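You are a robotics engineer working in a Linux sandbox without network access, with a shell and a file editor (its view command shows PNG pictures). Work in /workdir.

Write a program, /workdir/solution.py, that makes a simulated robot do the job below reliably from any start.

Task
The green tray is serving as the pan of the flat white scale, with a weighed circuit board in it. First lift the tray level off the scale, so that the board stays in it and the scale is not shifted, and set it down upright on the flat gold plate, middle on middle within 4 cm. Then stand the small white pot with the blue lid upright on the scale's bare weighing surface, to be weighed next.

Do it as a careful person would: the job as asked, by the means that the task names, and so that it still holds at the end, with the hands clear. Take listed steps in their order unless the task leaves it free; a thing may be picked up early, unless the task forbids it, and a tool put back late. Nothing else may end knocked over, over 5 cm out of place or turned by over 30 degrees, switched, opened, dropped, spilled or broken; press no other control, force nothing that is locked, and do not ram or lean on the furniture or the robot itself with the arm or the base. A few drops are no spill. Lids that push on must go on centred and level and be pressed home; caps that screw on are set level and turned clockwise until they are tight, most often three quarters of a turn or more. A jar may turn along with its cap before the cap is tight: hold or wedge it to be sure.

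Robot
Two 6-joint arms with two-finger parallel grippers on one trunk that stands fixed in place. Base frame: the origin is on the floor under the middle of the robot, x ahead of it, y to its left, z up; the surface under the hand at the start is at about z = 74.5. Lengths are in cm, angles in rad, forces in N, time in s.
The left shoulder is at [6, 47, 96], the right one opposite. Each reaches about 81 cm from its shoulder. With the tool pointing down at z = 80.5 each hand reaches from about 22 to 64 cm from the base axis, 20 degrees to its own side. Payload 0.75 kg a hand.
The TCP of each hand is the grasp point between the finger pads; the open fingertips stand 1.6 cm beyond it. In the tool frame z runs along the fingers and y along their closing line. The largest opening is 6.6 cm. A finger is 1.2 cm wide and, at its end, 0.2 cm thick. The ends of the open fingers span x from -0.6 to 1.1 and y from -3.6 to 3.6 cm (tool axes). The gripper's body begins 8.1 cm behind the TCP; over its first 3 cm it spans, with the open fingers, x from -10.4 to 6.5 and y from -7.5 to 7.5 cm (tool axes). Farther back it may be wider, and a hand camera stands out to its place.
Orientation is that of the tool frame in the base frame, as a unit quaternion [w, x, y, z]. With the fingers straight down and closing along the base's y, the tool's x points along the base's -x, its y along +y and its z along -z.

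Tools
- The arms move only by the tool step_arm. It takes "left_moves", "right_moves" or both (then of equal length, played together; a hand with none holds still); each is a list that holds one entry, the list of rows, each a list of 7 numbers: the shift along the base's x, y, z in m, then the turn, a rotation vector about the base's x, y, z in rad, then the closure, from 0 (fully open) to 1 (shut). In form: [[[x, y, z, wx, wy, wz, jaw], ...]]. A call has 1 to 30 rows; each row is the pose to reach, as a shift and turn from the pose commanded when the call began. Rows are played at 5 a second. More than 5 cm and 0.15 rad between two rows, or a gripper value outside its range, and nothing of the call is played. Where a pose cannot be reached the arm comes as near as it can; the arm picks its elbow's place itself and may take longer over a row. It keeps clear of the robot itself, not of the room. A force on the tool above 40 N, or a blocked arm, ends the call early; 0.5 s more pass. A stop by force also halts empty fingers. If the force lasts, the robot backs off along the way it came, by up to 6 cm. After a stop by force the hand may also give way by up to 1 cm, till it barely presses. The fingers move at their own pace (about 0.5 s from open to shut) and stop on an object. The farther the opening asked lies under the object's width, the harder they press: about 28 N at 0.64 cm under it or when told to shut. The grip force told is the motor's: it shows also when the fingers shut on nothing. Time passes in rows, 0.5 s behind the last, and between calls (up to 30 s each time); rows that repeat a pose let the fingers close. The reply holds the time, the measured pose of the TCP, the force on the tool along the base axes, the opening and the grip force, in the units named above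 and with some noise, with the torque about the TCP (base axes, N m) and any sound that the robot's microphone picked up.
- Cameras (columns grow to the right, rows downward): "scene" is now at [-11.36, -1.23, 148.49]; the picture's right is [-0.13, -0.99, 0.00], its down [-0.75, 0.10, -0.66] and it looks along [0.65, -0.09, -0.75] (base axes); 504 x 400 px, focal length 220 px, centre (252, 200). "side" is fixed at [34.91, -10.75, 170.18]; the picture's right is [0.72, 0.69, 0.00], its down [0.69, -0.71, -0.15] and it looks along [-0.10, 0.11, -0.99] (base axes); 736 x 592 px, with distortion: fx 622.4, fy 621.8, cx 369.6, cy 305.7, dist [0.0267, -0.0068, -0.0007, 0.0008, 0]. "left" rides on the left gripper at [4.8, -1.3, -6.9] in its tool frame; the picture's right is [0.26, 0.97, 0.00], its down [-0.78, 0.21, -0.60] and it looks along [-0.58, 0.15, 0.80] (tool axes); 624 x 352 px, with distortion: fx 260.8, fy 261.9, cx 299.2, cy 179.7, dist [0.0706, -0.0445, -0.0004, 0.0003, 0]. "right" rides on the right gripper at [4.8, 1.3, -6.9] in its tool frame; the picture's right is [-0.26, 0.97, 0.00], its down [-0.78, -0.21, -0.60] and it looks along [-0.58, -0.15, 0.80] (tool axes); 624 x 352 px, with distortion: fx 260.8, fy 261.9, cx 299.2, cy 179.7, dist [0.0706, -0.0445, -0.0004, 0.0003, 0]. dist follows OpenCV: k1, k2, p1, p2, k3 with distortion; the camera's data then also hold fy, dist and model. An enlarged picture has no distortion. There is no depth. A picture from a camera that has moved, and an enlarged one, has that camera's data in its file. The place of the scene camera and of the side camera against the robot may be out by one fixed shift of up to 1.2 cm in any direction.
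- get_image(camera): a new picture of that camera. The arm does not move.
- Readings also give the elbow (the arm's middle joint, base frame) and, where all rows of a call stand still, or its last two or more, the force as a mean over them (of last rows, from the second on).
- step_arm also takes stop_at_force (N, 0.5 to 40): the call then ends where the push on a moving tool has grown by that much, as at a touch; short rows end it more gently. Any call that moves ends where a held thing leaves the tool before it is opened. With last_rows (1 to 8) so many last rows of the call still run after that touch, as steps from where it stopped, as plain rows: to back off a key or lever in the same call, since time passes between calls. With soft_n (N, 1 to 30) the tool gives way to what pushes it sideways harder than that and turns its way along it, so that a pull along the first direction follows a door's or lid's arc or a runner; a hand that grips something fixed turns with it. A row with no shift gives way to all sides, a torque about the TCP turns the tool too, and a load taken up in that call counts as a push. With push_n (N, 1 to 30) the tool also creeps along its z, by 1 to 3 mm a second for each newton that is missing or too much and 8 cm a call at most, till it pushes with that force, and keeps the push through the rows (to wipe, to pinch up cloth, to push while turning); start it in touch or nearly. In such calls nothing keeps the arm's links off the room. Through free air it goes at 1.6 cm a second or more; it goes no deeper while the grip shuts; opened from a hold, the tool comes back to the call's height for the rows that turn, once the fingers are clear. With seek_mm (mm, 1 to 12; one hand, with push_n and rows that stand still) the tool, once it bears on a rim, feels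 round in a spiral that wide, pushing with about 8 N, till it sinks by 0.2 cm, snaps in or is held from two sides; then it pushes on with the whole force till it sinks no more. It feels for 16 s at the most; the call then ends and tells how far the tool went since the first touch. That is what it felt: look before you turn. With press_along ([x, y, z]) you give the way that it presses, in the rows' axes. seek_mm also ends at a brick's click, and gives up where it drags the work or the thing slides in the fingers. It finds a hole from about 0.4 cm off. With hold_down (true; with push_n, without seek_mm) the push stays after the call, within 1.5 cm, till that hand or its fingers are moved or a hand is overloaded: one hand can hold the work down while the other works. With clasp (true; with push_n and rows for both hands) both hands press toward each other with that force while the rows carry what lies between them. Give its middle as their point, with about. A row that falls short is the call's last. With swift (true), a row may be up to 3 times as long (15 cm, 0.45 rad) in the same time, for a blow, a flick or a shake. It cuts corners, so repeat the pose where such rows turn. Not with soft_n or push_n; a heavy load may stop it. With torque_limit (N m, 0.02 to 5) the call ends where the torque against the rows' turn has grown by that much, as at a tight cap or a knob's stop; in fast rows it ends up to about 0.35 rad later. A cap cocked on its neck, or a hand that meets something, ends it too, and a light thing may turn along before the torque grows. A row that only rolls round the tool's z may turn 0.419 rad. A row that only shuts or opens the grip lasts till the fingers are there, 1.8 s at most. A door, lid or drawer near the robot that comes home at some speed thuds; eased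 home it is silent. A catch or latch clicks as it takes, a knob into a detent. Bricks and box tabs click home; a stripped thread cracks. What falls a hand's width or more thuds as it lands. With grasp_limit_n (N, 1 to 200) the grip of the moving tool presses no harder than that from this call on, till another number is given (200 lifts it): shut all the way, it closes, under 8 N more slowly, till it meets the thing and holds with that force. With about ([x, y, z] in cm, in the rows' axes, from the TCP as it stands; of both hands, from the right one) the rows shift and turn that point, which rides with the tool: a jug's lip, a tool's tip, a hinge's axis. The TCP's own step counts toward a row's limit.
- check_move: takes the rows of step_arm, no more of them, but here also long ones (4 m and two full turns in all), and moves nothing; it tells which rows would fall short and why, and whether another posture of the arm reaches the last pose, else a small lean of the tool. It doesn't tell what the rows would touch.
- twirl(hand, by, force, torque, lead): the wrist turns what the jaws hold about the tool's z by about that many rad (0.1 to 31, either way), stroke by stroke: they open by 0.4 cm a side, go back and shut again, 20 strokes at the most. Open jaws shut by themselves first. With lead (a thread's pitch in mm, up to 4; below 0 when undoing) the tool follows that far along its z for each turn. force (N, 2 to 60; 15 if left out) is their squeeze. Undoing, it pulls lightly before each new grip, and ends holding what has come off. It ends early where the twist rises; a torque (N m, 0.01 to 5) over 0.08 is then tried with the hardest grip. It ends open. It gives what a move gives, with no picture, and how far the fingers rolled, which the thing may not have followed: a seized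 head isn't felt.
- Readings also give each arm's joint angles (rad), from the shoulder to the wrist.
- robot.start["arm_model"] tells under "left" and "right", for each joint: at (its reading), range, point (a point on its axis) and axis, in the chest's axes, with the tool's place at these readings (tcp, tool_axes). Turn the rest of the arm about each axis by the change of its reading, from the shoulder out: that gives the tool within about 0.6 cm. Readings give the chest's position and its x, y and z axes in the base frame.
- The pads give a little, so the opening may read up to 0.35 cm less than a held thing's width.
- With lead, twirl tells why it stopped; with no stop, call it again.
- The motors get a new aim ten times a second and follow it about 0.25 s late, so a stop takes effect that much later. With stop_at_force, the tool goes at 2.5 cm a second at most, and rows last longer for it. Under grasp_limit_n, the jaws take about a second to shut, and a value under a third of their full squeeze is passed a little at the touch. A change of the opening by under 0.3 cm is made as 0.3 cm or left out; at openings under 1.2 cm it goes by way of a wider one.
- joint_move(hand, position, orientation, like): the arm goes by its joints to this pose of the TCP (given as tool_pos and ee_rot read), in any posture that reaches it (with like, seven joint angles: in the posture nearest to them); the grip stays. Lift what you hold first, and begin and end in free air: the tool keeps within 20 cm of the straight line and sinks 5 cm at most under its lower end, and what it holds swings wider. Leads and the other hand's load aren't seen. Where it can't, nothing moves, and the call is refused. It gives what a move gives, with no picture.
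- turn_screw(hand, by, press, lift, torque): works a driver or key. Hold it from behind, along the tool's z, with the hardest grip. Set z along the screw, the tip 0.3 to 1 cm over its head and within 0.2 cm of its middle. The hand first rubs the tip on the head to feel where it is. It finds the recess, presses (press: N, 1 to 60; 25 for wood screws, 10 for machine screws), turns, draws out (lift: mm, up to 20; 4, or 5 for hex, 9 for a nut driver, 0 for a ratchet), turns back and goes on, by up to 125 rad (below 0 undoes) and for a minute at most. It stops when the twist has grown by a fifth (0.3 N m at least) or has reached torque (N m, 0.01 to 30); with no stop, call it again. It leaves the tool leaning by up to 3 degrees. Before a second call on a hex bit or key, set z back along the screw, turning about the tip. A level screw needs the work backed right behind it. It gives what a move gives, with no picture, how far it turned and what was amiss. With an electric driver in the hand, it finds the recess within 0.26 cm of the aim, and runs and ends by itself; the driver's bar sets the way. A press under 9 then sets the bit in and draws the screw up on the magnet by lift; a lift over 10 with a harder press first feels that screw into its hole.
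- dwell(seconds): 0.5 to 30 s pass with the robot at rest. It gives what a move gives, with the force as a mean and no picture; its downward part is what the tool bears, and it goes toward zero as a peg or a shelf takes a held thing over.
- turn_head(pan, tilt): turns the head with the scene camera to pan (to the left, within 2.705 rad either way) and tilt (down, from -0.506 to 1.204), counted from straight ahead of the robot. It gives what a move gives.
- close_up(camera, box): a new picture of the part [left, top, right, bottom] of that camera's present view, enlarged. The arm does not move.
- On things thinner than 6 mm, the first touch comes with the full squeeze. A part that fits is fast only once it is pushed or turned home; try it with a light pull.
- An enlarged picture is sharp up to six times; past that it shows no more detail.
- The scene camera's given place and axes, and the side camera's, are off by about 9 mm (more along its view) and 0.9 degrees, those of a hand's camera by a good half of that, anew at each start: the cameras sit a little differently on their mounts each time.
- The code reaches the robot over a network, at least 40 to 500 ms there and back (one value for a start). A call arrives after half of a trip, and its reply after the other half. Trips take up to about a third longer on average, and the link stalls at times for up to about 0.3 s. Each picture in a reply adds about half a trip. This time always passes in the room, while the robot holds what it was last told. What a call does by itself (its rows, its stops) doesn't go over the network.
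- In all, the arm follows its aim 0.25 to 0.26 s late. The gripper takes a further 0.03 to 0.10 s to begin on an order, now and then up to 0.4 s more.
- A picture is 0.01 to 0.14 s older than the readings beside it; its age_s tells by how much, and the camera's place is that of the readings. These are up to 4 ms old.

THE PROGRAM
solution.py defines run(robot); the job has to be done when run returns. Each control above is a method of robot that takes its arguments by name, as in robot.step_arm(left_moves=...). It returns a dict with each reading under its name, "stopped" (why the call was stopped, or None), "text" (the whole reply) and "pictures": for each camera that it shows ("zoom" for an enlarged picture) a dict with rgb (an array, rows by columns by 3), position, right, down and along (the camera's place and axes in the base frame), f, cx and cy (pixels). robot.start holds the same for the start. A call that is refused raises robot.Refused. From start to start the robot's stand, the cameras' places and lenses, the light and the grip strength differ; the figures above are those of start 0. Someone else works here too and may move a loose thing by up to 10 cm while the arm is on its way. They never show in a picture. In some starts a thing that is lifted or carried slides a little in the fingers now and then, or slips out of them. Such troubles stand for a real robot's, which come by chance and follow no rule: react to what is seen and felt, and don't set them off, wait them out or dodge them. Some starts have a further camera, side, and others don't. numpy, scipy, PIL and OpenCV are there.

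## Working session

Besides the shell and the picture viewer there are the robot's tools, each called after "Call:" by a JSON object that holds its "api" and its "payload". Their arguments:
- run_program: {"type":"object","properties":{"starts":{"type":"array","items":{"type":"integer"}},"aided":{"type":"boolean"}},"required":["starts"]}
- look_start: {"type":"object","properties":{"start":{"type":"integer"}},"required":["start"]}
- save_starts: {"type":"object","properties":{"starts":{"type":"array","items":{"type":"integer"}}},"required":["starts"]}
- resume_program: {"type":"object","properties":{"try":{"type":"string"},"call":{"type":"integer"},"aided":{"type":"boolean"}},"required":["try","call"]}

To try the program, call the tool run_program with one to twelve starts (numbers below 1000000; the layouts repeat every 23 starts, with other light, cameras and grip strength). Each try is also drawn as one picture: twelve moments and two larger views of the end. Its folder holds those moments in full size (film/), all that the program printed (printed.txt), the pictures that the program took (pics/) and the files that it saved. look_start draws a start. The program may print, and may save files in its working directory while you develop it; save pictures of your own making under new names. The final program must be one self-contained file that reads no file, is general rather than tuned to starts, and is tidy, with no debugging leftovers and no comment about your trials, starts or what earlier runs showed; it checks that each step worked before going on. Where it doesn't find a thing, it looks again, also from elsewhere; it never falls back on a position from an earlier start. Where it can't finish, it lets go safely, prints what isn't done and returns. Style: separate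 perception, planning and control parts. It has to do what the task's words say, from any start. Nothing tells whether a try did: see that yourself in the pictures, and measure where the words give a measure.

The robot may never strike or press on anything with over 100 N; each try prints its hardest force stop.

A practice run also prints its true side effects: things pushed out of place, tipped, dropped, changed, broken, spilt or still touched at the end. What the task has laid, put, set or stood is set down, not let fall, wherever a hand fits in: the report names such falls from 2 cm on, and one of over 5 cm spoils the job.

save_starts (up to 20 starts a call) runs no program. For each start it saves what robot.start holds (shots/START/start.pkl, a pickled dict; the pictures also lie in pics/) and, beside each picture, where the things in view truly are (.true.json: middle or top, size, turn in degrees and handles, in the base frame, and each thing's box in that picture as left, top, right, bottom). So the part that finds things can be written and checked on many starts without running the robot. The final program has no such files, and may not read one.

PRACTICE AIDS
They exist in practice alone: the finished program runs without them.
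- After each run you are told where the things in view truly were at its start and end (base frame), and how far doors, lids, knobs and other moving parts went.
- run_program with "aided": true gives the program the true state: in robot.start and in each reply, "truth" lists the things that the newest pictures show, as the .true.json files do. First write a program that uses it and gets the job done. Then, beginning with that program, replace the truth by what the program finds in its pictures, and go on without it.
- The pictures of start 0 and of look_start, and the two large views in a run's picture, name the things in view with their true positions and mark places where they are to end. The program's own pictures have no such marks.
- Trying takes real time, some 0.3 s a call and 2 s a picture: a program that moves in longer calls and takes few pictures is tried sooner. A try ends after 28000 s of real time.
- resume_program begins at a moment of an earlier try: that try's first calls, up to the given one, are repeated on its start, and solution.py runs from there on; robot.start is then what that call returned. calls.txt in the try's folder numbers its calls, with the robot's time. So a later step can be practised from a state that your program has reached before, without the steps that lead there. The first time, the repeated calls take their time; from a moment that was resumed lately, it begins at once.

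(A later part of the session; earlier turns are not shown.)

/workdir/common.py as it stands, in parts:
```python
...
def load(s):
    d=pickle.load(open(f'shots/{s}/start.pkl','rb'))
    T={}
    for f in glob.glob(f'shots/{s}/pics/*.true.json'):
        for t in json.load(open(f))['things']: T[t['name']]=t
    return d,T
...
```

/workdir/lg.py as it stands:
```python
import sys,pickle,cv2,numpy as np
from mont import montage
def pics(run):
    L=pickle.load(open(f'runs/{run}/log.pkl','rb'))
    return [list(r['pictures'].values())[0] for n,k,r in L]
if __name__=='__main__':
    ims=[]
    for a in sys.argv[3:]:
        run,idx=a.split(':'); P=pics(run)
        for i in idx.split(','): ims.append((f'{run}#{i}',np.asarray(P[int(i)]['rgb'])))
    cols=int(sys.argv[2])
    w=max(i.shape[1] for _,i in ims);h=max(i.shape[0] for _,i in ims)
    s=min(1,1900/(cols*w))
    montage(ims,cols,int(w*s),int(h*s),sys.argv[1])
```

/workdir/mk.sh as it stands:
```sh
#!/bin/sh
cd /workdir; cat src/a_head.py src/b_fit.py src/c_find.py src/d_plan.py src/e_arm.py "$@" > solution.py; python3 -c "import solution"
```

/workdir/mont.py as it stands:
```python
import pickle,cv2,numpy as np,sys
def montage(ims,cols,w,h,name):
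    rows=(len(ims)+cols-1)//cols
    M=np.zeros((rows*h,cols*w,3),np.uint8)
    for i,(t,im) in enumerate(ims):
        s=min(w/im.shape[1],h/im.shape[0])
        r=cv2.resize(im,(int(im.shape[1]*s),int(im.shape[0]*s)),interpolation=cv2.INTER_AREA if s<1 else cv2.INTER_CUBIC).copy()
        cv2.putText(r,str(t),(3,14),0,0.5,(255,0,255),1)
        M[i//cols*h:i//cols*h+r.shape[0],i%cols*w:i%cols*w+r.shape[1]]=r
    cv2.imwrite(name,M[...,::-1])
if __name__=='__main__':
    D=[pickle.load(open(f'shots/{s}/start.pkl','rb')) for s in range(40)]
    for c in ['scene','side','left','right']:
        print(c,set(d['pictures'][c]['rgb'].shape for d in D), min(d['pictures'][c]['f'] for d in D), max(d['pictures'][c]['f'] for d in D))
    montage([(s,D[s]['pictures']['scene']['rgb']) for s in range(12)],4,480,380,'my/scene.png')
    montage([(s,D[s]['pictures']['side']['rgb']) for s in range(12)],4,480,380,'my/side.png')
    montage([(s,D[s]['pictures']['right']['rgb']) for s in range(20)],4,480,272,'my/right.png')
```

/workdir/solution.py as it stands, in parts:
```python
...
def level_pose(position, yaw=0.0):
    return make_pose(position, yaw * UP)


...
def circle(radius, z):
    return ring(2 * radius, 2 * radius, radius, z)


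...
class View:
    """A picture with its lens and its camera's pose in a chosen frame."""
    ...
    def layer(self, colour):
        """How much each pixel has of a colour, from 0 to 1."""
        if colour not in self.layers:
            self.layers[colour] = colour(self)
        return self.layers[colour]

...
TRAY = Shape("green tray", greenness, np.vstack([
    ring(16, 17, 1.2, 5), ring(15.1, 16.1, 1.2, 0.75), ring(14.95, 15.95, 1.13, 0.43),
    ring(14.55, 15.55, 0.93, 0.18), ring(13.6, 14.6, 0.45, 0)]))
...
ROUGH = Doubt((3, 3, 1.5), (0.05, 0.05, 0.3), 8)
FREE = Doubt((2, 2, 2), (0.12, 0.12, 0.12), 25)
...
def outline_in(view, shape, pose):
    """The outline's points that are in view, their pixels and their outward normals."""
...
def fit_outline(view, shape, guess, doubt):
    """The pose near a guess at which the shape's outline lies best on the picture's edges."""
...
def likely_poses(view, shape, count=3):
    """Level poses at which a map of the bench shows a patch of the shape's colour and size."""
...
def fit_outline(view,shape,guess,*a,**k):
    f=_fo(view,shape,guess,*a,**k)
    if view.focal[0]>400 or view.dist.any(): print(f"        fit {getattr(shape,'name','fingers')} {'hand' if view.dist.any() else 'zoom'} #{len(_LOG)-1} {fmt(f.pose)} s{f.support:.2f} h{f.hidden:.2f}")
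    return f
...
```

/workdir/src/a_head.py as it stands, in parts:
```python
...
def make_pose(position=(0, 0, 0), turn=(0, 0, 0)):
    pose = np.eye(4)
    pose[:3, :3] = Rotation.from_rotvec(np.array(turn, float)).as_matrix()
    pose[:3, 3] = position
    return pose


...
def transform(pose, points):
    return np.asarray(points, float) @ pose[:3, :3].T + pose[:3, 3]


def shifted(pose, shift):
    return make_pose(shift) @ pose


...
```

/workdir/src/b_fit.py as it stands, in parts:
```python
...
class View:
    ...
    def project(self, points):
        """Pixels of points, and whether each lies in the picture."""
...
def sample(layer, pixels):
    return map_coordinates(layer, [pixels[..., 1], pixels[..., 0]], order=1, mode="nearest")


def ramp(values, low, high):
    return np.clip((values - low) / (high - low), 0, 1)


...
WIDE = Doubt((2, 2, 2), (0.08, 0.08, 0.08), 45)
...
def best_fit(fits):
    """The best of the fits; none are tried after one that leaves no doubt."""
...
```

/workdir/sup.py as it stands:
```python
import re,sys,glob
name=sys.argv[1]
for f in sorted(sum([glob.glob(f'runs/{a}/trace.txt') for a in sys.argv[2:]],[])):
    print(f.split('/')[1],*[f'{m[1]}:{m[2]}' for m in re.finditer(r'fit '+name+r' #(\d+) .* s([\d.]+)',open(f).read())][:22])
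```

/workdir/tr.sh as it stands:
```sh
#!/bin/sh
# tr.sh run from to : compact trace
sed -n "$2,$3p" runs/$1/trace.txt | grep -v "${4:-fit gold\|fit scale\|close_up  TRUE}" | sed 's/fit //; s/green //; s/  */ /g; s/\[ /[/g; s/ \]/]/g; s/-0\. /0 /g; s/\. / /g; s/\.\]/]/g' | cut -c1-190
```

```bash
cd /workdir && python3 lg.py my/m1.png 3 011_start23:43,44,51,55,57,59 011_start32:43,44,104
```

```text
(no output)
```

View /workdir/my/m1.png

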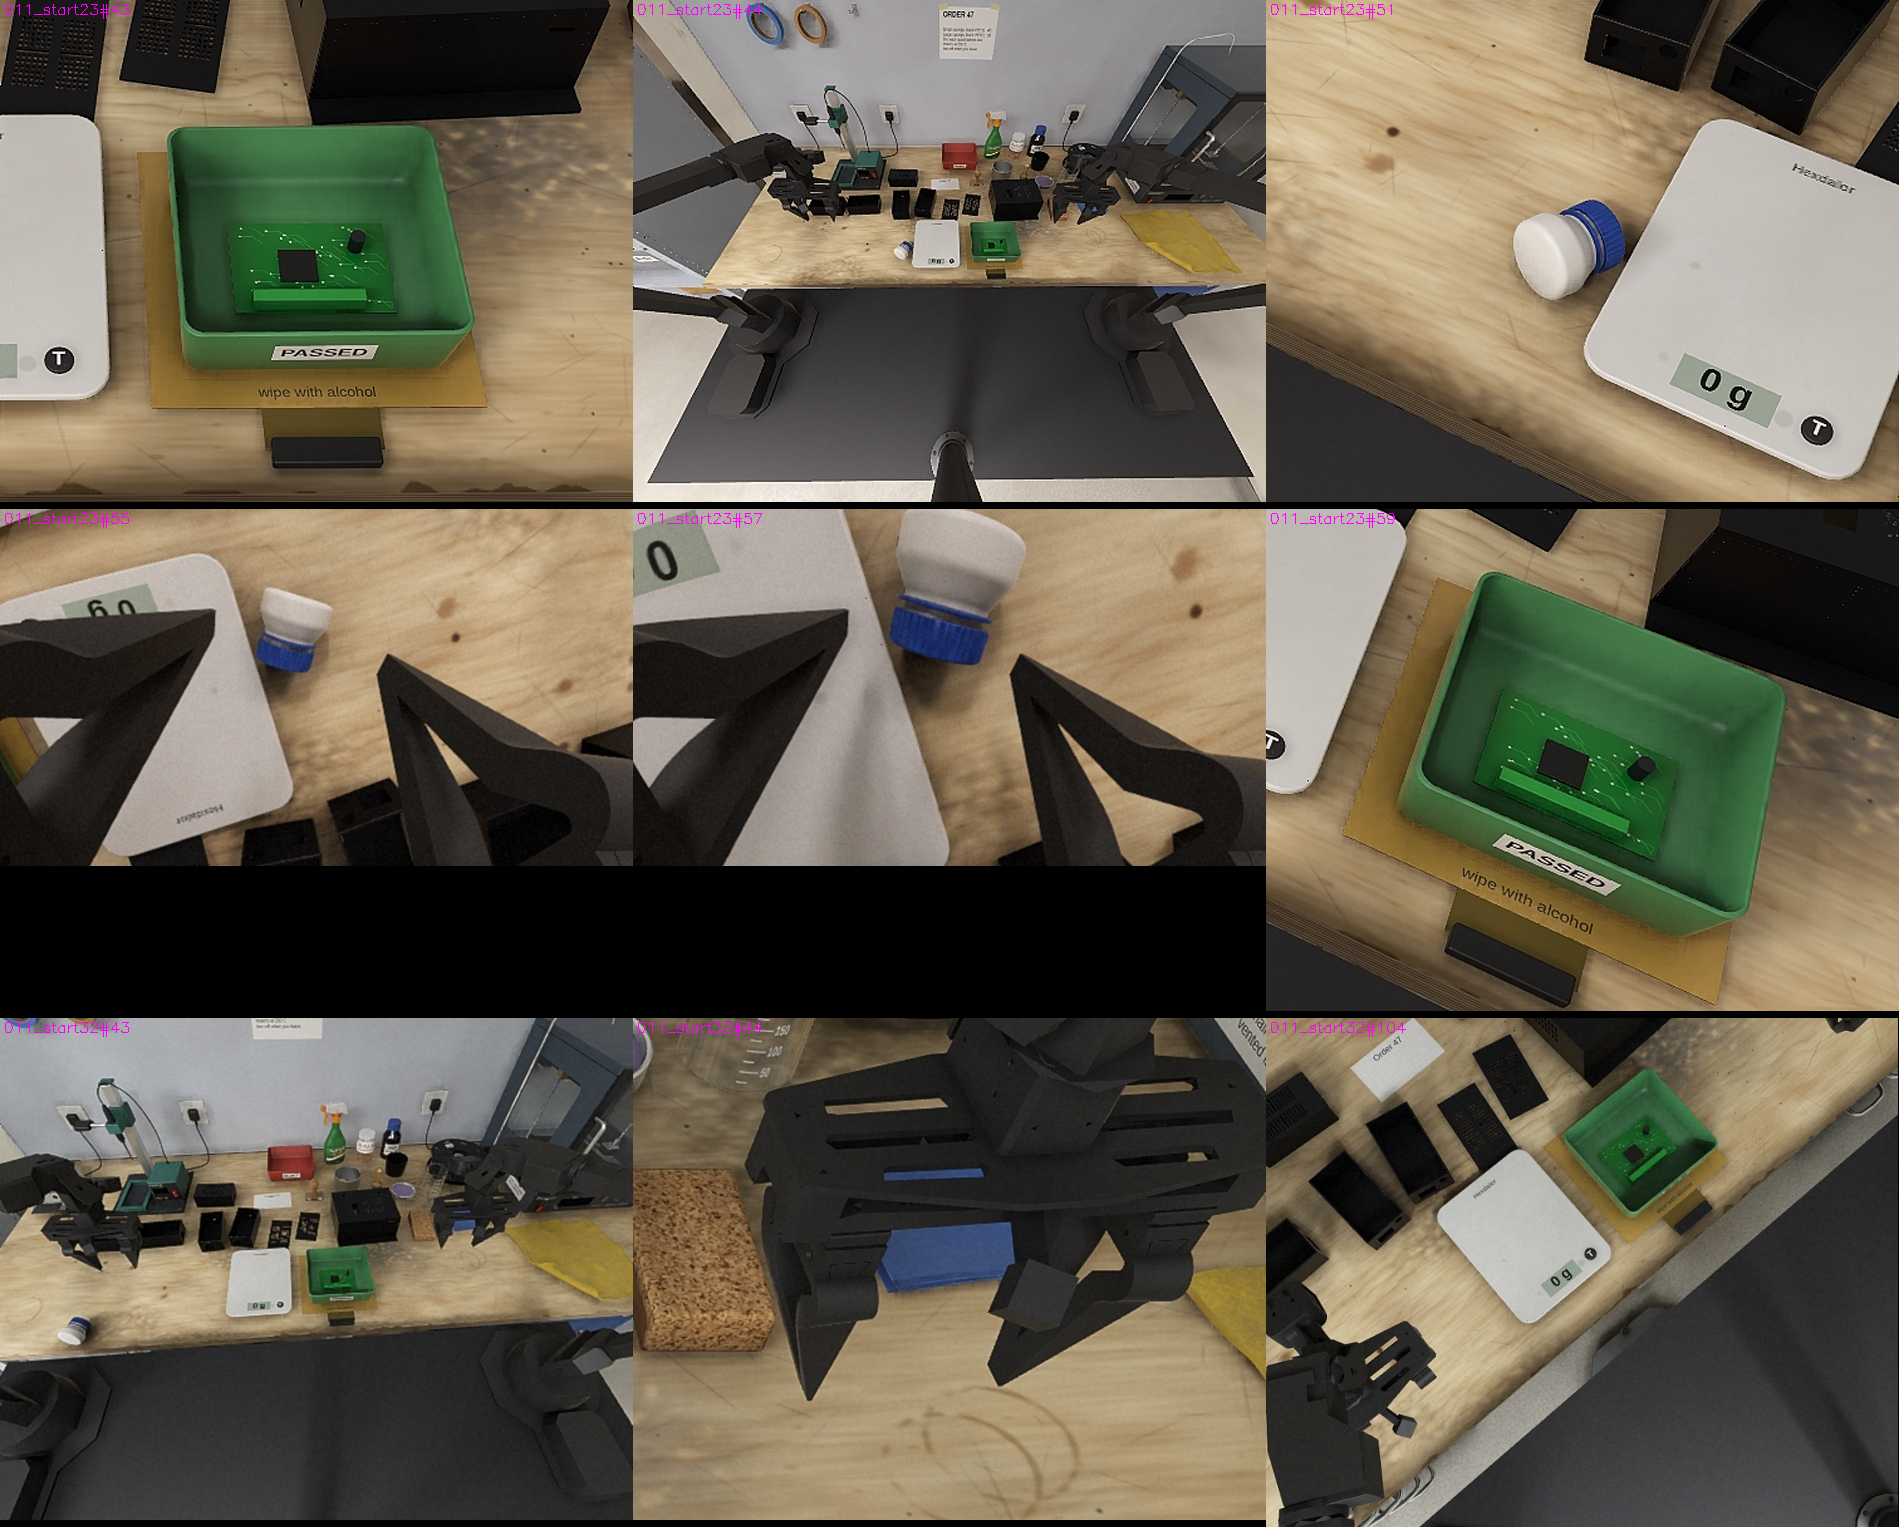

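```bash
cd /workdir && cat show.py common.py t_find.py; ./mk.sh; cat > my/t1.py <<'EOF'
import sys; sys.path.insert(0,'.')
from solution import *
from lg import pics
np.set_printoptions(precision=2,suppress=True,linewidth=200)
def fmt(p): return f"{p[:3,3].round(2)} r{np.degrees(Rotation.from_matrix(p[:3,:3]).as_rotvec()).round(1)}"
P=pics('011_start23')
for i,g in ((59,[39.73,-17.46,72.45]),(59,[38.93,-17.04,73.39]),(41,[38.93,-17.04,73.39]),(41,[39.73,-17.46,72.45])):
    v=View(P[i]); print(v.focal,v.centre,v.size,v.pose[:3,3])
    pose=level_pose(g)
    for k in range(3):
        f=fit_outline(v,TRAY,pose,FREE); pose=f.pose; print(i,fmt(f.pose),f.support)
v=View(P[58])
for p in likely_poses(v,TRAY):
    f=fit_outline(v,TRAY,p,ROUGH); print(fmt(p),fmt(f.pose),f.support)
EOF
python3 my/t1.py; grep "tray zoom" runs/011_start23/trace.txt | sed -n 11,24p
```

```text
import sys,glob,cv2,os
from mont import montage
run=sys.argv[1]; pat=sys.argv[2]; cols=int(sys.argv[3]) if len(sys.argv)>3 else 3
fs=sorted(sum([glob.glob(f'{run}/pics/{p}.png') for p in pat.split(',')],[]))
ims=[(os.path.basename(f),cv2.imread(f)[...,::-1]) for f in fs]
w=max(i.shape[1] for _,i in ims);h=max(i.shape[0] for _,i in ims)
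s=min(1,1900/(cols*w))
montage(ims,cols,int(w*s),int(h*s),sys.argv[4] if len(sys.argv)>4 else 'my/m.png')
import pickle,json,glob,numpy as np,cv2
def load(s):
    d=pickle.load(open(f'shots/{s}/start.pkl','rb'))
    T={}
    for f in glob.glob(f'shots/{s}/pics/*.true.json'):
        for t in json.load(open(f))['things']: T[t['name']]=t
    return d,T
def proj(c,p):
    d=np.array(p)-c['position']; z=d@c['along']; return np.stack([c['cx']+c['f']*(d@c['right'])/z,c['cy']+c['f']*(d@c['down'])/z],-1)
for f in ('a_head','b_fit','c_find'): exec(open(f'src/{f}.py').read())
from common import load
import time
np.set_printoptions(precision=1,suppress=True,linewidth=220)
for s in range(40):
    d,T=load(s);v=View(d['pictures']['scene']);o=[];t0=time.time()
    for sh,n,off in((TRAY,'green parts tray',[0,0,-2.5]),(PLATE,'build plate',[2,0,-.3]),(POT,'parcel desiccant pot',[0,0,-2.4])):
        P=likely_poses(v,sh);F=[fit_outline(v,sh,p,[3,3,1.5],[.03,.03,.3],8) for p in P]
        o.append(f"{F[0].pose[:3,3]-T[n]['centre']-off} {np.degrees(yaw_of(F[0].pose)):4.0f} {[round(f.support,2) for f in F]}")
    print(s,' | '.join(o),round(time.time()-t0,2))
[1124.9 1124.9] [-363.4   77.1] [504 400] [-13.4    3.96 147.19]
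59 [ 39.74 -17.46  72.44] r[ 0.4 -0.7  0.6] 0.9153439153439153
59 [ 39.74 -17.46  72.44] r[ 0.4 -0.7  0.6] 0.9153439153439153
59 [ 39.74 -17.46  72.44] r[ 0.4 -0.7  0.6] 0.9153439153439153
[1124.9 1124.9] [-363.4   77.1] [504 400] [-13.4    3.96 147.19]
59 [ 39.73 -17.46  72.45] r[ 0.4 -0.6  0.6] 0.9153439153439153
59 [ 39.74 -17.46  72.44] r[ 0.4 -0.7  0.6] 0.9153439153439153
59 [ 39.74 -17.46  72.44] r[ 0.4 -0.7  0.6] 0.9153439153439153
[1130.5 1130.5] [ 35.5 241.5] [504 400] [-12.25  -0.11 147.34]
41 [ 38.93 -17.04  73.39] r[0.2 1.2 0.1] 0.9470899470899471
41 [ 38.93 -17.04  73.4 ] r[0.2 1.2 0.1] 0.9470899470899471
41 [ 38.93 -17.04  73.4 ] r[0.2 1.2 0.1] 0.9470899470899471
[1130.5 1130.5] [ 35.5 241.5] [504 400] [-12.25  -0.11 147.34]
41 [ 38.94 -17.04  73.38] r[0.2 1.2 0.1] 0.9470899470899471
41 [ 38.93 -17.04  73.4 ] r[0.2 1.2 0.1] 0.9470899470899471
41 [ 38.93 -17.04  73.4 ] r[0.2 1.2 0.1] 0.9470899470899471
[ 39.5 -17.5  74.5] r[0. 0. 0.] [ 39.38 -17.28  72.95] r[-0.7  0.5  0.2] 0.9947089947089947
        fit green tray zoom #18 [ 39.62 -11.41  77.43] r[ 0.8  0.9 -0.4] s0.99 h0.19
        fit green tray zoom #20 [ 38.86 -16.76  77.18] r[ 0.7  1.1 -0.4] s1.00 h0.18
        fit green tray zoom #22 [ 39.55 -16.82  75.9 ] r[ 1.2 -0.8 -0.7] s1.00 h0.14
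        fit green tray zoom #23 [ 38.8  -17.2   74.25] r[ 0.1  1.1 -0.1] s0.99 h0.15
        fit green tray zoom #25 [ 38.93 -17.04  73.4 ] r[0.2 1.2 0.1] s0.95 h0.00
        fit green tray zoom #41 [ 38.93 -17.04  73.39] r[0.2 1.2 0.1] s0.95 h0.00
        fit green tray zoom #59 [ 39.73 -17.46  72.45] r[ 0.4 -0.6  0.6] s0.92 h0.00
        fit green tray zoom #62 [ 39.74 -17.46  72.45] r[ 0.4 -0.6  0.6] s0.92 h0.00
        fit green tray zoom #64 [ 39.74 -17.48  72.45] r[ 0.2 -0.7  0.5] s0.90 h0.08
        fit green tray zoom #66 [ 39.74 -17.48  72.46] r[-0.  -0.8  0.5] s0.89 h0.13
        fit green tray zoom #67 [ 39.68 -17.39  72.56] r[-0.1 -0.5 -0. ] s0.91 h0.17
        fit green tray zoom #68 [ 38.14 -17.38  76.21] r[-2.4  3.5 -1. ] s0.99 h0.16
        fit green tray zoom #69 [ 38.56 -17.21  77.27] r[-0.8  0.4 -0.6] s0.99 h0.16
        fit green tray zoom #71 [ 40.17 -17.21  74.86] r[ 1.6 -3.1  0.2] s0.86 h0.17
```

```bash
cd /workdir && cat > my/draw.py <<'EOF'
import sys; sys.path.insert(0,'.')
from solution import *
from lg import pics
np.set_printoptions(precision=2,suppress=True,linewidth=200)
def fmt(p): return f"{p[:3,3].round(2)} r{np.degrees(Rotation.from_matrix(p[:3,:3]).as_rotvec()).round(1)}"
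def draw(pic,shape,poses,k=2,layer=False):
    v=View(pic); im=np.asarray(pic['rgb']).copy()
    if layer: im=np.uint8(255*v.layer(shape.colour))[...,None].repeat(3,2)
    im=cv2.resize(im,None,fx=k,fy=k,interpolation=cv2.INTER_CUBIC)
    for pose,c in zip(poses,[(255,0,0),(0,0,255),(255,0,255)]):
        _,px,_=outline_in(v,shape,pose)
        for p in px: cv2.circle(im,tuple(int(round(a)) for a in (p+.5)*k-.5),1,c,-1)
    return im
def save(name,ims): cv2.imwrite(name,np.hstack(ims)[...,::-1])
EOF
cat > my/t2.py <<'EOF'
from draw import *
P=pics('011_start23')
a=fit_outline(View(P[59]),TRAY,level_pose([39.73,-17.46,72.45]),FREE).pose
b=fit_outline(View(P[41]),TRAY,level_pose([39.73,-17.46,72.45]),FREE).pose
save('my/m2.png',[draw(P[59],TRAY,[a,b]),draw(P[59],TRAY,[a,b],layer=True)])
EOF
PYTHONPATH=my python3 my/t2.py
```

```text
Traceback (most recent call last):
  File "/workdir/my/t2.py", line 1, in <module>
    from draw import *
  File "/workdir/my/draw.py", line 2, in <module>
    from solution import *
  File "/workdir/solution.py", line 11, in <module>
    import cv2
ModuleNotFoundError: No module named 'cv2'
```

View /workdir/my/m2.png

```text
The path /workdir/my/m2.png does not exist. Please provide a valid path.
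```

```bash
cd /workdir && python3 my/t2.py
```

```text
(no output)
```

View /workdir/my/m2.png

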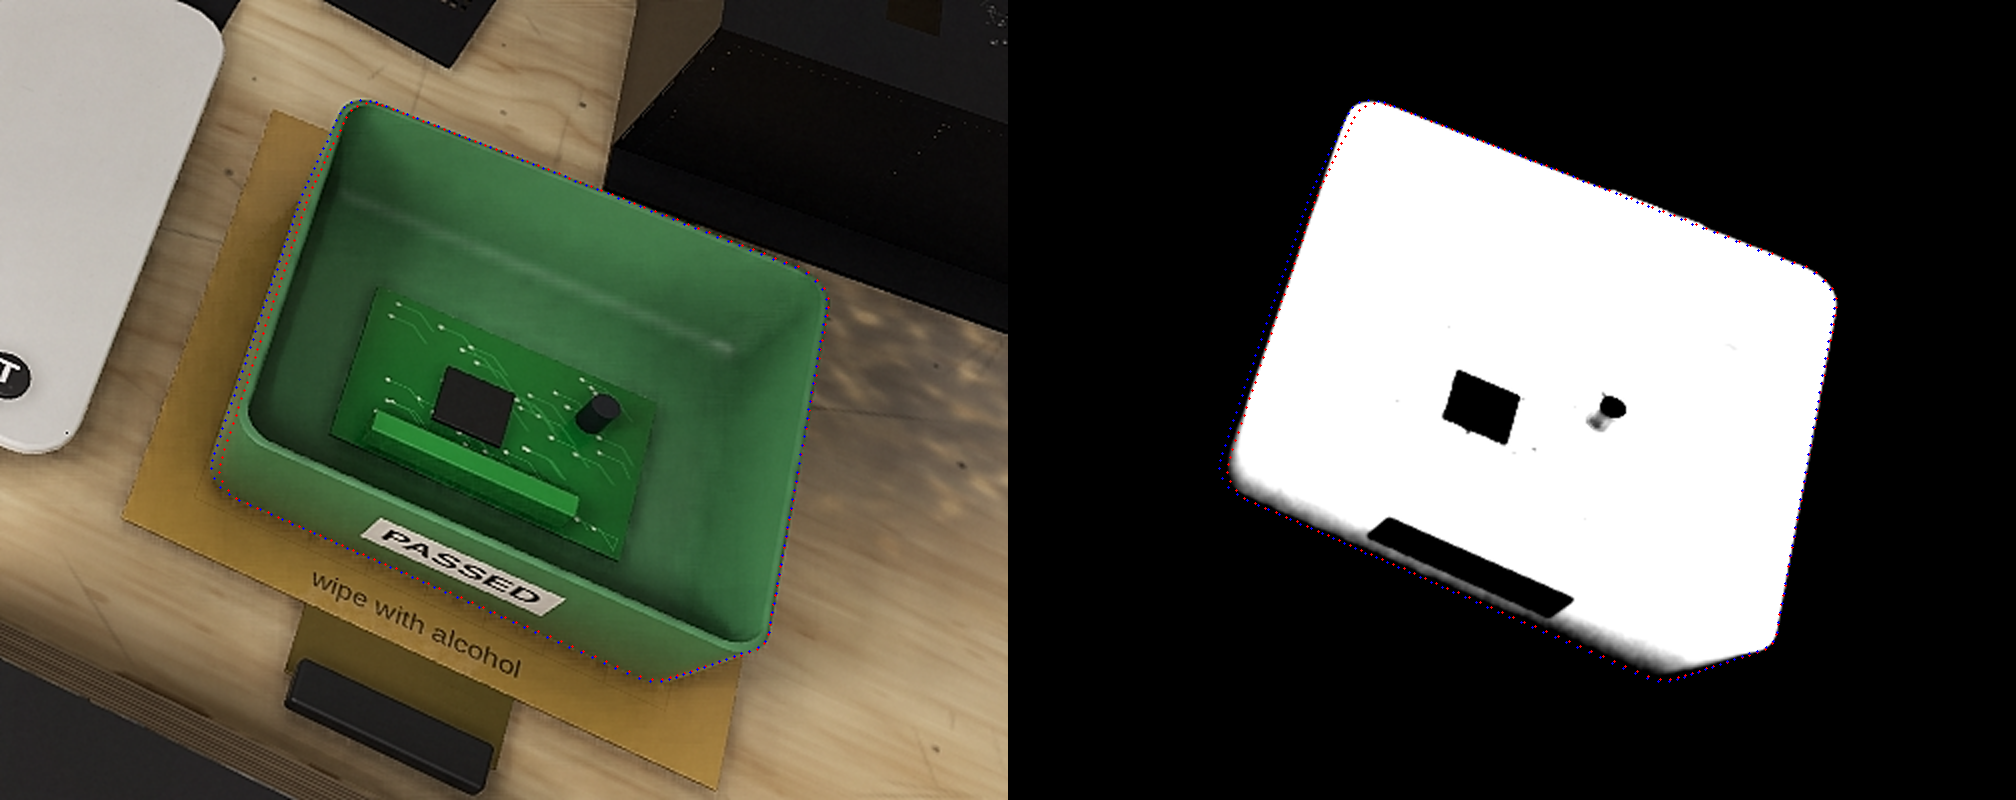

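```bash
cd /workdir && cat > my/t3.py <<'EOF'
from draw import *
import glob,re,os
for f in sorted(glob.glob('runs/0*/log.pkl')):
    run=f.split('/')[1]
    if not os.path.exists(f'runs/{run}/trace.txt') or run<'009': continue
    T=open(f'runs/{run}/trace.txt').read()
    m=re.findall(r'fit green tray zoom #(\d+) \[(.*?)\] r\[(.*?)\] s(\S+) h0.00',T)
    pl=re.findall(r'fit gold plate zoom #(\d+) \[(.*?)\] r\[(.*?)\] s(\S+)',T)
    m=[x for x in m if float(x[1].split()[1])<-8]
    if not m: continue
    i,p,r,s=m[0]; P=pics(run); v=View(P[int(i)])
    pose=make_pose([float(a) for a in p.split()],np.radians([float(a) for a in r.split()]))
    pp=np.array([float(a) for a in pl[0][1].split()])
    def col(pts):
        px,_=v.project(transform(pose,pts)); return np.array([np.median(sample(v.red,px)),np.median(sample(v.blue,px))])
    ys=np.linspace(-6,6,20)
    print(run,s,'dz %.2f'%(pose[2,3]-pp[2]),'front',col([[-7.55,y,.8] for y in ys]),'left',col([[y,8.1,1.2] for y in ys]),'goldf',col([[-8.2,y,0] for y in ys]),'goldl',col([[y,8.7,0] for y in ys]),'scale',col([[y,14.5,1.7] for y in ys]),'in',col([[7.7,y,3] for y in ys]),'wood',col([[y,-13,0] for y in ys]))
EOF
python3 my/t3.py
```

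```text
009_start12 0.99 dz 0.04 front [-0.1  -0.56] left [-0.25 -0.46] goldf [ 0.2  -0.72] goldl [ 0.21 -0.71] scale [ 0.01 -0.02] in [-0.58 -0.46] wood [ 0.12 -0.24]
009_start22 0.98 dz 0.05 front [-0.13 -0.55] left [-0.25 -0.46] goldf [ 0.21 -0.72] goldl [ 0.22 -0.7 ] scale [ 0.02 -0.02] in [-0.56 -0.45] wood [ 0.14 -0.24]
009_start23 0.96 dz -0.06 front [-0.09 -0.6 ] left [-0.15 -0.48] goldf [ 0.24 -0.74] goldl [ 0.23 -0.73] scale [ 0.02 -0.03] in [-0.55 -0.48] wood [ 0.14 -0.26]
009_start30 0.92 dz 0.03 front [-0.12 -0.6 ] left [-0.58 -0.52] goldf [ 0.22 -0.75] goldl [ 0.22 -0.68] scale [ 0.01 -0.05] in [-0.57 -0.49] wood [ 0.13 -0.29]
009_start31 1.00 dz 0.03 front [-0.17 -0.55] left [-0.26 -0.45] goldf [ 0.15 -0.72] goldl [ 0.16 -0.7 ] scale [-0.04 -0.  ] in [-0.62 -0.45] wood [ 0.07 -0.22]
010_start26 0.98 dz 0.04 front [-0.14 -0.55] left [-0.25 -0.43] goldf [ 0.22 -0.71] goldl [ 0.21 -0.7 ] scale [ 0. -0.] in [-0.56 -0.44] wood [ 0.12 -0.22]
010_start33 0.98 dz -0.28 front [-0.11 -0.56] left [-0.18 -0.44] goldf [ 0.19 -0.72] goldl [ 0.2 -0.7] scale [ 0.01 -0.02] in [-0.6  -0.46] wood [ 0.12 -0.24]
011_start22 0.98 dz 0.04 front [-0.12 -0.55] left [-0.24 -0.45] goldf [ 0.22 -0.72] goldl [ 0.22 -0.7 ] scale [ 0.02 -0.02] in [-0.56 -0.45] wood [ 0.14 -0.24]
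011_start23 0.95 dz -0.03 front [-0.11 -0.59] left [-0.14 -0.48] goldf [ 0.24 -0.74] goldl [ 0.23 -0.74] scale [ 0.02 -0.03] in [-0.55 -0.48] wood [ 0.15 -0.26]
011_start25 0.99 dz 0.02 front [-0.13 -0.57] left [-0.28 -0.45] goldf [ 0.18 -0.73] goldl [ 0.18 -0.71] scale [-0.01 -0.02] in [-0.6  -0.46] wood [ 0.09 -0.24]
011_start32 0.95 dz 0.06 front [-0.13 -0.58] left [-0.6  -0.51] goldf [ 0.2  -0.73] goldl [ 0.21 -0.65] scale [ 0.   -0.03] in [-0.59 -0.47] wood [ 0.12 -0.26]
011_start33 0.96 dz -0.39 front [-0.13 -0.55] left [-0.2  -0.45] goldf [ 0.19 -0.72] goldl [ 0.2 -0.7] scale [ 0.01 -0.02] in [-0.6  -0.46] wood [ 0.13 -0.25]
```

```bash
cd /workdir && cat > my/t4.py <<'EOF'
from draw import *
import glob,re,os,pickle,solution
from multiprocessing import Pool
defs={'old':solution.greenness,
 'a':lambda v: ramp(-v.red,-0.03,0.14)*ramp(-v.blue,0.15,0.3)*ramp(v.light,10,25),
 'b':lambda v: ramp(-v.red,0.0,0.15)*ramp(-v.red-v.blue,0.3,0.55)*ramp(-v.blue,0.08,0.2)*ramp(v.light,10,25),
 'c':lambda v: ramp(-v.red,0.0,0.15)*ramp(-v.blue,0.12,0.25)*ramp(v.light,10,25)}
def one(run):
    T=open(f'runs/{run}/trace.txt').read(); L=pickle.load(open(f'runs/{run}/log.pkl','rb'))
    out=[];seen=set();off={}
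    for kind,i,p,r,s in re.findall(r'fit green tray (zoom|hand) #(\d+) \[(.*?)\] r\[(.*?)\] s(\S+)',T):
        i=int(i)
        if i in seen or float(s)<0.6: continue
        seen.add(i); rep=L[i][2]; pic=list(rep['pictures'].values())[0]
        t=[x for x in rep.get('truth') or [] if x['name']=='green parts tray']
        pose=make_pose([float(a) for a in p.split()],np.radians([float(a) for a in r.split()]))
        if kind=='hand': 
            TRAY.colour=defs['old']; pose=best_fit(fit_outline(View(pic),TRAY,shifted(pose,d),WIDE) for d in [np.zeros(3),*(3*np.eye(3)),*(-3*np.eye(3))]).pose
        for n,d in defs.items():
            TRAY.colour=d; f=fit_outline(View(pic),TRAY,pose,FREE)
            e=np.zeros(3)
            if kind=='zoom' and t:
                e=transform(f.pose,[0,0,2.5])-t[0]['centre']; e=e-off.setdefault(n,e)
            if kind=='hand': e=f.pose[:3,3]-pose[:3,3]
            out.append((run,kind,i,n,f.support,np.linalg.norm(e),e[2]))
    return out
runs=[f.split('/')[1] for f in sorted(glob.glob('runs/0*/log.pkl')) if f.split('/')[1]>='009' and '010_start25' not in f]
R=sum(Pool(8).map(one,runs),[])
for kind in('zoom','hand'):
    for n in defs:
        a=np.array([r[4:] for r in R if r[1]==kind and r[3]==n])
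        print(kind,n,len(a),'support',np.percentile(a[:,0],[0,5,50]),'err',np.percentile(a[:,1],[50,80,95,99,100]))
EOF
nproc; time python3 my/t4.py
```

```text
2
zoom old 277 support [0.85 0.89 0.95] err [0.13 0.28 1.2  1.41 1.55]
zoom a 277 support [0.88 0.9  0.99] err [0.12 0.27 1.05 1.3  1.32]
zoom b 277 support [0.87 0.91 0.98] err [0.13 0.27 1.14 1.3  1.34]
zoom c 277 support [0.88 0.91 0.99] err [0.12 0.27 1.14 1.31 1.34]
hand old 40 support [0.64 0.79 1.  ] err [0.03 0.13 0.43 0.55 0.57]
hand a 40 support [0.65 0.73 1.  ] err [0.04 0.39 1.12 1.33 1.34]
hand b 40 support [0.67 0.75 1.  ] err [0.04 0.17 0.38 0.77 0.94]
hand c 40 support [0.71 0.73 1.  ] err [0.04 0.48 1.2  1.29 1.3 ]
real	0m46.867s
user	1m18.372s
sys	0m4.468s
```

```bash
cd /workdir && cat >> my/t4.py <<'EOF'
from collections import defaultdict
D=defaultdict(dict)
for r in R: D[r[:3]][r[3]]=r[4:]
for k,v in D.items():
    if max(x[1] for x in v.values())>0.6: print(k,*[f"{n}: s{x[0]:.2f} e{x[1]:.1f} z{x[2]:.1f} |" for n,x in v.items()])
EOF
python3 my/t4.py | tail -n +9 | cut -c1-150
```

```text
('009_start19', 'hand', 7) old: s1.00 e0.1 z0.1 | a: s0.79 e1.3 z-0.7 | b: s1.00 e0.1 z0.1 | c: s0.81 e1.3 z-0.8 |
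('009_start23', 'hand', 7) old: s0.82 e0.3 z0.0 | a: s0.83 e0.6 z-0.1 | b: s0.75 e0.3 z-0.0 | c: s0.82 e0.6 z-0.1 |
('009_start30', 'hand', 7) old: s0.96 e0.2 z0.0 | a: s0.94 e0.2 z0.0 | b: s0.96 e0.2 z0.0 | c: s0.90 e0.8 z0.1 |
('010_start26', 'hand', 7) old: s0.64 e0.5 z-0.2 | a: s0.65 e0.5 z-0.2 | b: s0.67 e0.5 z-0.2 | c: s0.82 e0.6 z-0.5 |
('011_start23', 'zoom', 59) old: s0.92 e1.4 z-1.1 | a: s0.89 e1.3 z-1.1 | b: s0.89 e1.3 z-1.1 | c: s0.90 e1.3 z-1.1 |
('011_start23', 'zoom', 62) old: s0.92 e1.4 z-1.1 | a: s0.90 e1.3 z-1.1 | b: s0.90 e1.3 z-1.1 | c: s0.90 e1.3 z-1.1 |
('011_start23', 'zoom', 64) old: s0.90 e1.4 z-1.1 | a: s0.89 e1.3 z-1.0 | b: s0.90 e1.3 z-1.0 | c: s0.90 e1.3 z-1.0 |
('011_start23', 'hand', 65) old: s0.92 e0.6 z-0.3 | a: s0.82 e1.0 z-0.6 | b: s1.00 e0.2 z0.1 | c: s0.79 e1.3 z-0.8 |
('011_start23', 'zoom', 66) old: s0.89 e1.3 z-1.1 | a: s0.88 e1.3 z-1.0 | b: s0.90 e1.3 z-1.0 | c: s0.90 e1.3 z-1.0 |
('011_start23', 'zoom', 67) old: s0.91 e1.2 z-1.0 | a: s0.88 e1.0 z-0.9 | b: s0.89 e1.1 z-0.9 | c: s0.89 e1.1 z-0.9 |
('011_start23', 'zoom', 71) old: s0.86 e1.5 z-1.2 | a: s1.00 e0.2 z0.1 | b: s0.99 e0.2 z0.1 | c: s0.99 e0.2 z0.1 |
('011_start23', 'zoom', 73) old: s0.92 e1.2 z-1.0 | a: s0.91 e1.1 z-0.9 | b: s0.92 e1.2 z-1.0 | c: s0.92 e1.2 z-1.0 |
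('011_start23', 'zoom', 75) old: s0.93 e1.2 z-1.0 | a: s0.92 e1.1 z-0.9 | b: s0.92 e1.2 z-1.0 | c: s0.92 e1.2 z-1.0 |
('011_start23', 'zoom', 77) old: s0.91 e1.2 z-1.0 | a: s0.90 e1.0 z-0.9 | b: s0.91 e1.1 z-0.9 | c: s0.91 e1.1 z-0.9 |
('011_start23', 'zoom', 79) old: s0.90 e1.2 z-1.0 | a: s0.90 e1.0 z-0.9 | b: s0.90 e1.1 z-0.9 | c: s0.90 e1.1 z-0.9 |
('011_start23', 'zoom', 80) old: s0.92 e1.2 z-0.9 | a: s0.90 e1.0 z-0.8 | b: s0.91 e1.1 z-0.8 | c: s0.91 e1.1 z-0.9 |
('011_start23', 'zoom', 84) old: s0.87 e1.4 z-1.1 | a: s1.00 e0.3 z0.1 | b: s0.99 e0.2 z0.1 | c: s1.00 e0.3 z0.1 |
('011_start23', 'zoom', 86) old: s0.92 e1.2 z-1.0 | a: s0.92 e1.1 z-0.9 | b: s0.92 e1.2 z-1.0 | c: s0.92 e1.2 z-1.0 |
('011_start23', 'zoom', 88) old: s0.92 e1.2 z-1.0 | a: s0.91 e1.1 z-0.9 | b: s0.92 e1.2 z-1.0 | c: s0.91 e1.2 z-1.0 |
('011_start23', 'zoom', 90) old: s0.91 e1.2 z-1.0 | a: s0.91 e1.0 z-0.9 | b: s0.91 e1.2 z-0.9 | c: s0.91 e1.2 z-0.9 |
('011_start23', 'hand', 91) old: s1.00 e0.1 z0.1 | a: s0.73 e1.1 z-0.4 | b: s0.94 e0.4 z-0.2 | c: s0.73 e1.1 z-0.4 |
('011_start23', 'zoom', 92) old: s0.91 e1.2 z-1.0 | a: s0.90 e1.1 z-0.9 | b: s0.91 e1.2 z-0.9 | c: s0.91 e1.2 z-1.0 |
('011_start23', 'zoom', 93) old: s0.91 e1.2 z-0.9 | a: s0.89 e1.0 z-0.8 | b: s0.89 e1.1 z-0.9 | c: s0.89 e1.1 z-0.9 |
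('011_start23', 'zoom', 97) old: s0.87 e1.4 z-1.1 | a: s0.99 e0.2 z0.1 | b: s0.99 e0.2 z0.1 | c: s1.00 e0.2 z0.1 |
('011_start23', 'zoom', 99) old: s0.93 e1.2 z-1.0 | a: s0.90 e1.1 z-0.9 | b: s0.92 e1.2 z-1.0 | c: s0.90 e1.2 z-1.0 |
('011_start23', 'zoom', 101) old: s0.93 e1.2 z-1.0 | a: s0.90 e1.2 z-0.9 | b: s0.92 e1.2 z-1.0 | c: s0.90 e1.2 z-1.0 |
('011_start23', 'zoom', 103) old: s0.90 e1.2 z-1.0 | a: s0.90 e1.1 z-0.9 | b: s0.90 e1.2 z-0.9 | c: s0.90 e1.1 z-0.9 |
('011_start23', 'zoom', 105) old: s0.91 e1.2 z-1.0 | a: s0.89 e1.1 z-0.9 | b: s0.89 e1.2 z-0.9 | c: s0.90 e1.2 z-0.9 |
('011_start23', 'zoom', 106) old: s0.90 e1.2 z-0.9 | a: s0.90 e1.0 z-0.8 | b: s0.91 e1.1 z-0.9 | c: s0.90 e1.1 z-0.9 |
('011_start23', 'zoom', 110) old: s0.87 e1.5 z-1.1 | a: s0.99 e0.2 z0.1 | b: s0.97 e0.2 z0.1 | c: s0.99 e0.2 z0.1 |
('011_start23', 'zoom', 112) old: s0.92 e1.1 z-0.9 | a: s0.92 e1.0 z-0.8 | b: s0.93 e1.1 z-0.9 | c: s0.93 e1.1 z-0.9 |
('011_start23', 'zoom', 114) old: s0.93 e1.1 z-0.9 | a: s0.92 e1.0 z-0.8 | b: s0.92 e1.1 z-0.9 | c: s0.92 e1.1 z-0.9 |
('011_start23', 'zoom', 116) old: s0.92 e1.1 z-0.9 | a: s0.91 e1.0 z-0.8 | b: s0.91 e1.1 z-0.9 | c: s0.91 e1.1 z-0.9 |
('011_start23', 'hand', 117) old: s1.00 e0.1 z0.0 | a: s0.73 e1.3 z-0.2 | b: s1.00 e0.1 z0.0 | c: s0.72 e1.2 z-0.3 |
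('011_start23', 'zoom', 118) old: s0.91 e1.1 z-0.9 | a: s0.91 e1.0 z-0.8 | b: s0.91 e1.1 z-0.9 | c: s0.91 e1.1 z-0.9 |
('011_start23', 'zoom', 119) old: s0.92 e1.0 z-0.8 | a: s0.92 e0.8 z-0.6 | b: s0.91 e0.9 z-0.7 | c: s0.91 e0.9 z-0.7 |
('011_start23', 'zoom', 120) old: s0.94 e0.9 z-0.8 | a: s0.95 e0.6 z-0.5 | b: s0.94 e0.6 z-0.5 | c: s0.94 e0.6 z-0.5 |
('011_start25', 'hand', 7) old: s0.68 e0.3 z-0.3 | a: s0.67 e0.9 z-0.0 | b: s0.68 e0.9 z-0.0 | c: s0.71 e1.0 z0.1 |
```

```bash
cd /workdir && ./tr.sh 011_start22 1 3000 "fit gold\|fit scale\|fit green" | tail -42; python3 sup.py "tray hand" 'runs/0[01][019]*' | cut -c1-200 | head -30
```

```text
 pot hand #36 [32.35 21.87 75.16] r[2.3 -0.8 0.4] s1.00 h0.00
 50.4 l by [0 0 0] [0 0 0] -> [32.39, 23.49, 79.07] [-0.1 -0.1 0.1] F[-2 3 6] w4.31 g16.6 grasp_limit_n=18 TRUE pot [32.0, 23.1, 76.9] y-90 t0 z74.5
 pot hand #37 [32.28 21.96 75.16] r[1.4 0.1 1.1] s1.00 h0.00
 52.3 l by [0 0.1 3.5] [-2 0 -2] -> [32.01, 24.03, 81.47] [-0.6 1.5 -1.6] F[5 -5 -9] w4.31 g16.7 TRUE pot [31.6, 23.6, 79.3] y-92 t1 z76.9
 pot hand #38 [31.83 22.46 77.57] r[0.9 0.8 0.3] s1.00 h0.00
 53.6 l by [0 0.1 1.1] [-1 0 -1] -> [32.11, 23.96, 82.62] [-1.9 1.5 -2.6] F[8 -8 -8] w4.31 g16.6 TRUE pot [31.7, 23.5, 80.5] y-93 t2 z78.0
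 pot hand #39 [31.93 22.28 78.72] r[-0.5 0.7 -0.2] s1.00 h0.00
 55.0 l by [0.6 -2.4 -0.3] [0 0 -0] -> [32.72, 21.61, 83.08] [-2.6 0.1 -3] F[-10 10 2] w4.31 g16.3 TRUE pot [32.3, 21.2, 80.9] y-93 t3 z78.4
 pot hand #41 [32.66 19.88 79.17] r[-1 -0.8 -0.2] s1.00 h0.00
 close_up TRUE pot [32.3, 21.1, 80.9] y-93 t3 z78.4
 57.0 l by [1.7 -6.4 -0.7] [1 1 -0] -> [34.47, 15.46, 82.23] [-1.7 1.3 -3.4] F[-10 11 2] w4.31 g16.7 TRUE pot [34.0, 15.0, 80.1] y-94 t2 z77.6
 pot hand #43 [34.32 13.82 78.32] r[-0.1 0.3 -0.5] s1.00 h0.00
 59.0 l by [1.6 -6.3 0.1] [0 0 -0] -> [36.16, 9.15, 82.18] [-1.7 1.6 -3.7] F[-12 15 1] w4.31 g16.8 TRUE pot [35.6, 8.7, 80.1] y-94 t3 z77.6
 pot hand #45 [35.97 7.51 78.28] r[0 0.9 -0.8] s1.00 h0.00
 60.8 l by [0.8 -3.8 0.2] [0 0 0] -> [36.99, 5.43, 82.24] [-2.1 1.4 -3.4] F[-12 17 1] w4.31 g16.1 TRUE pot [36.5, 5.0, 80.2] y-94 t3 z77.6
 pot hand #47 [36.81 3.75 78.34] r[-0.6 0.8 -0.4] s1.00 h0.00
 close_up TRUE pot [36.4, 4.9, 80.2] y-94 t3 z77.6
 62.0 l by [0 -0.1 -0.6] [0 0 -0] -> [36.95, 5.33, 81.9] [-1.7 1.3 -3.7] F[-7 11 3] w4.31 g17.0 TRUE pot [36.4, 4.9, 79.8] y-94 t3 z77.3
 pot hand #49 [36.78 3.68 78] r[-0.2 0.7 -0.7] s1.00 h0.00
 63.1 l by [0 0 -0.4] [0 0 0] -> [36.89, 5.23, 81.54] [-1.8 1.3 -3.8] F[-7 9 2] w4.31 g16.3 TRUE pot [36.4, 4.7, 79.5] y-95 t3 z76.9
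 64.0 l by [0 0 -0.4] [0 0 0] -> [36.97, 5.07, 81.19] [-2.1 1 -3.9] F[-2 4 4] w4.31 g16.5 TRUE pot [36.4, 4.6, 79.1] y-95 t3 z76.6
 65.0 l by [0 0 -0.4] [0 0 0] -> [36.96, 5.04, 80.84] [-2.1 1 -3.9] F[-2 3 5] w4.31 g16.6 TRUE pot [36.4, 4.6, 78.8] y-95 t3 z76.2
 66.0 l by [0 0 -0.4] [0 0 0] -> [37.06, 4.9, 80.8] [-2.4 0.7 -3.9] F[4 -4 10] w4.31 g16.7 TRUE pot [36.5, 4.4, 78.8] y-95 t3 z76.2
 66.9 l by [0 0 -0.4] [0 0 0] -> [37.1, 4.87, 80.79] [-2.6 0.6 -3.9] F[-1 3 12] w4.31 g16.4 TRUE pot [36.6, 4.4, 78.8] y-94 t3 z76.2
 67.8 l by [0 0 0.7] [0 0 0] -> [37.08, 4.88, 80.78] [-2.6 0.6 -3.9] F[-2 3 5] w4.31 g16.8 TRUE pot [36.6, 4.4, 78.8] y-95 t3 z76.2
 69.0 l by [0 0 0] [0 0 0] -> [37.0, 4.98, 80.65] [-2.2 0.9 -3.9] F[-5 7 3] w6.61 g0.0 TRUE pot [36.6, 4.3, 78.7] y-94 t0 z76.3
 70.9 l by [0.1 0.2 6.4] [0 0 0] -> [36.49, 5.65, 84.71] [-0.1 2.8 -4] F[-2 1 -9] w6.61 g0.0 
 72.0 l by [0 0 4] [0 0 0] -> [36.62, 5.5, 88.75] [-0.1 2.8 -4.1] F[-2 1 -9] w6.61 g0.0 
 75.2 l by [-6.7 30.1 9] [0 -3 4] -> [30.42, 35.23, 99.98] [-1.6 -1 0] F[12 -6 2] w6.61 g0.1 
 pot zoom #51 [36.86 3.03 76.84] r[0.3 -1.2 -44.6] s1.00 h0.00
 78.4 l by [8.6 -31 -8.7] [4 32 -10] -> [38.47, 6.96, 91.59] [2.9 28.4 -8.3] F[-10 10 0] w6.61 g0.2 left hand out of reach, approached as far as the arm can:row 10 (row 10: joint 5 at its en
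 pot zoom #52 [36.78 3.04 76.84] r[0 0 -0.7] s1.00 h0.00
 pot hand #53 [35.88 4.86 75.47] r[-0.2 -0.1 -0.1] s1.00 h0.00
 80.4 l by [-0.4 -0.9 -9.4] [0 3 -1] -> [37.75, 6.32, 82.48] [2.1 31.3 -9.9] F[-22 22 4] w6.61 g0.0 TRUE pot [36.9, 3.7, 78.7] y-94 t0 z76.3
 pot hand #54 [36.98 2.75 76.93] r[0.3 0.1 0] s0.01 h0.00
 pot hand #54 [37.06 2.49 75.73] r[0.6 0.2 0.3] s0.02 h0.00
 pot hand #54 [37.86 1.21 74.81] r[2.5 1.2 0.4] s0.27 h0.00
Looking again: the pot is no longer where it was.
 81.7 l by [0 0 4.9] [0 0 0] -> [37.48, 6.59, 85.16] [3.6 33 -9.2] F[12 -10 -6] w6.61 g0.1 TRUE pot [37.0, 3.6, 78.7] y-94 t0 z76.3
 85.1 l by [-8.5 30.9 11.2] [-4 -33 9] -> [29.44, 36.67, 98.47] [-0.9 -1.1 -1.4] F[11 -7 3] w6.61 g0.1 
 pot zoom #60 [37.24 2.31 76.86] r[0.6 -1.3 -74.9] s1.00 h0.00
Done: the tray is on the gold plate and the pot stands on the scale.
```

```bash
cd /workdir && python3 lg.py my/m1.png 3 011_start22:52,53,54; grep -n "^ 78.4" runs/011_start22/trace.txt | cut -c1-900; python3 - <<'EOF'
import pickle
L=pickle.load(open('runs/011_start22/log.pkl','rb'))
for i in (53,54):
    r=L[i][2]; p=r['pictures']['left']; print({k:v for k,v in r.items() if k not in('pictures','truth')},{k:v for k,v in p.items() if k!='rgb'})
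EOF
cat sup.py
```

```text
98: 78.4 l by [  8.6 -31.   -8.7] [  4.  32. -10.] -> [38.47, 6.96, 91.59] [ 2.9 28.4 -8.3] F[-10.  10.   0.] w6.61 g0.2  left hand out of reach, approached as far as the arm can:row 10 (row 10: joint 5 at its end (1 is at the shoulder); short by 0.4 cm and 0.0 rad) 
{'stopped': None, 'text': 'taken', 'taken': ''} {'position': array([37.4 ,  5.64, 99.64]), 'right': array([-0.0733,  0.9881,  0.1351]), 'down': array([0.9865, 0.0519, 0.1555]), 'along': array([ 0.1466,  0.1447, -0.9786]), 'f': 260.8, 'cx': 299.2, 'cy': 179.7, 'fy': 261.9, 'dist': array([ 0.0706, -0.0445, -0.0004,  0.0003,  0.    ]), 'model': 'radial', 'age_s': 0.033}
{'stopped': None, 'text': 'taken', 'taken': ''} {'position': array([37.06,  5.18, 90.88]), 'right': array([-0.0473,  0.9916,  0.1203]), 'down': array([0.9939, 0.0347, 0.1043]), 'along': array([ 0.0992,  0.1245, -0.9872]), 'f': 260.8, 'cx': 299.2, 'cy': 179.7, 'fy': 261.9, 'dist': array([ 0.0706, -0.0445, -0.0004,  0.0003,  0.    ]), 'model': 'radial', 'age_s': 0.032}
import re,sys,glob
name=sys.argv[1]
for f in sorted(sum([glob.glob(f'runs/{a}/trace.txt') for a in sys.argv[2:]],[])):
    print(f.split('/')[1],*[f'{m[1]}:{m[2]}' for m in re.finditer(r'fit '+name+r' #(\d+) .* s([\d.]+)',open(f).read())][:22])
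```

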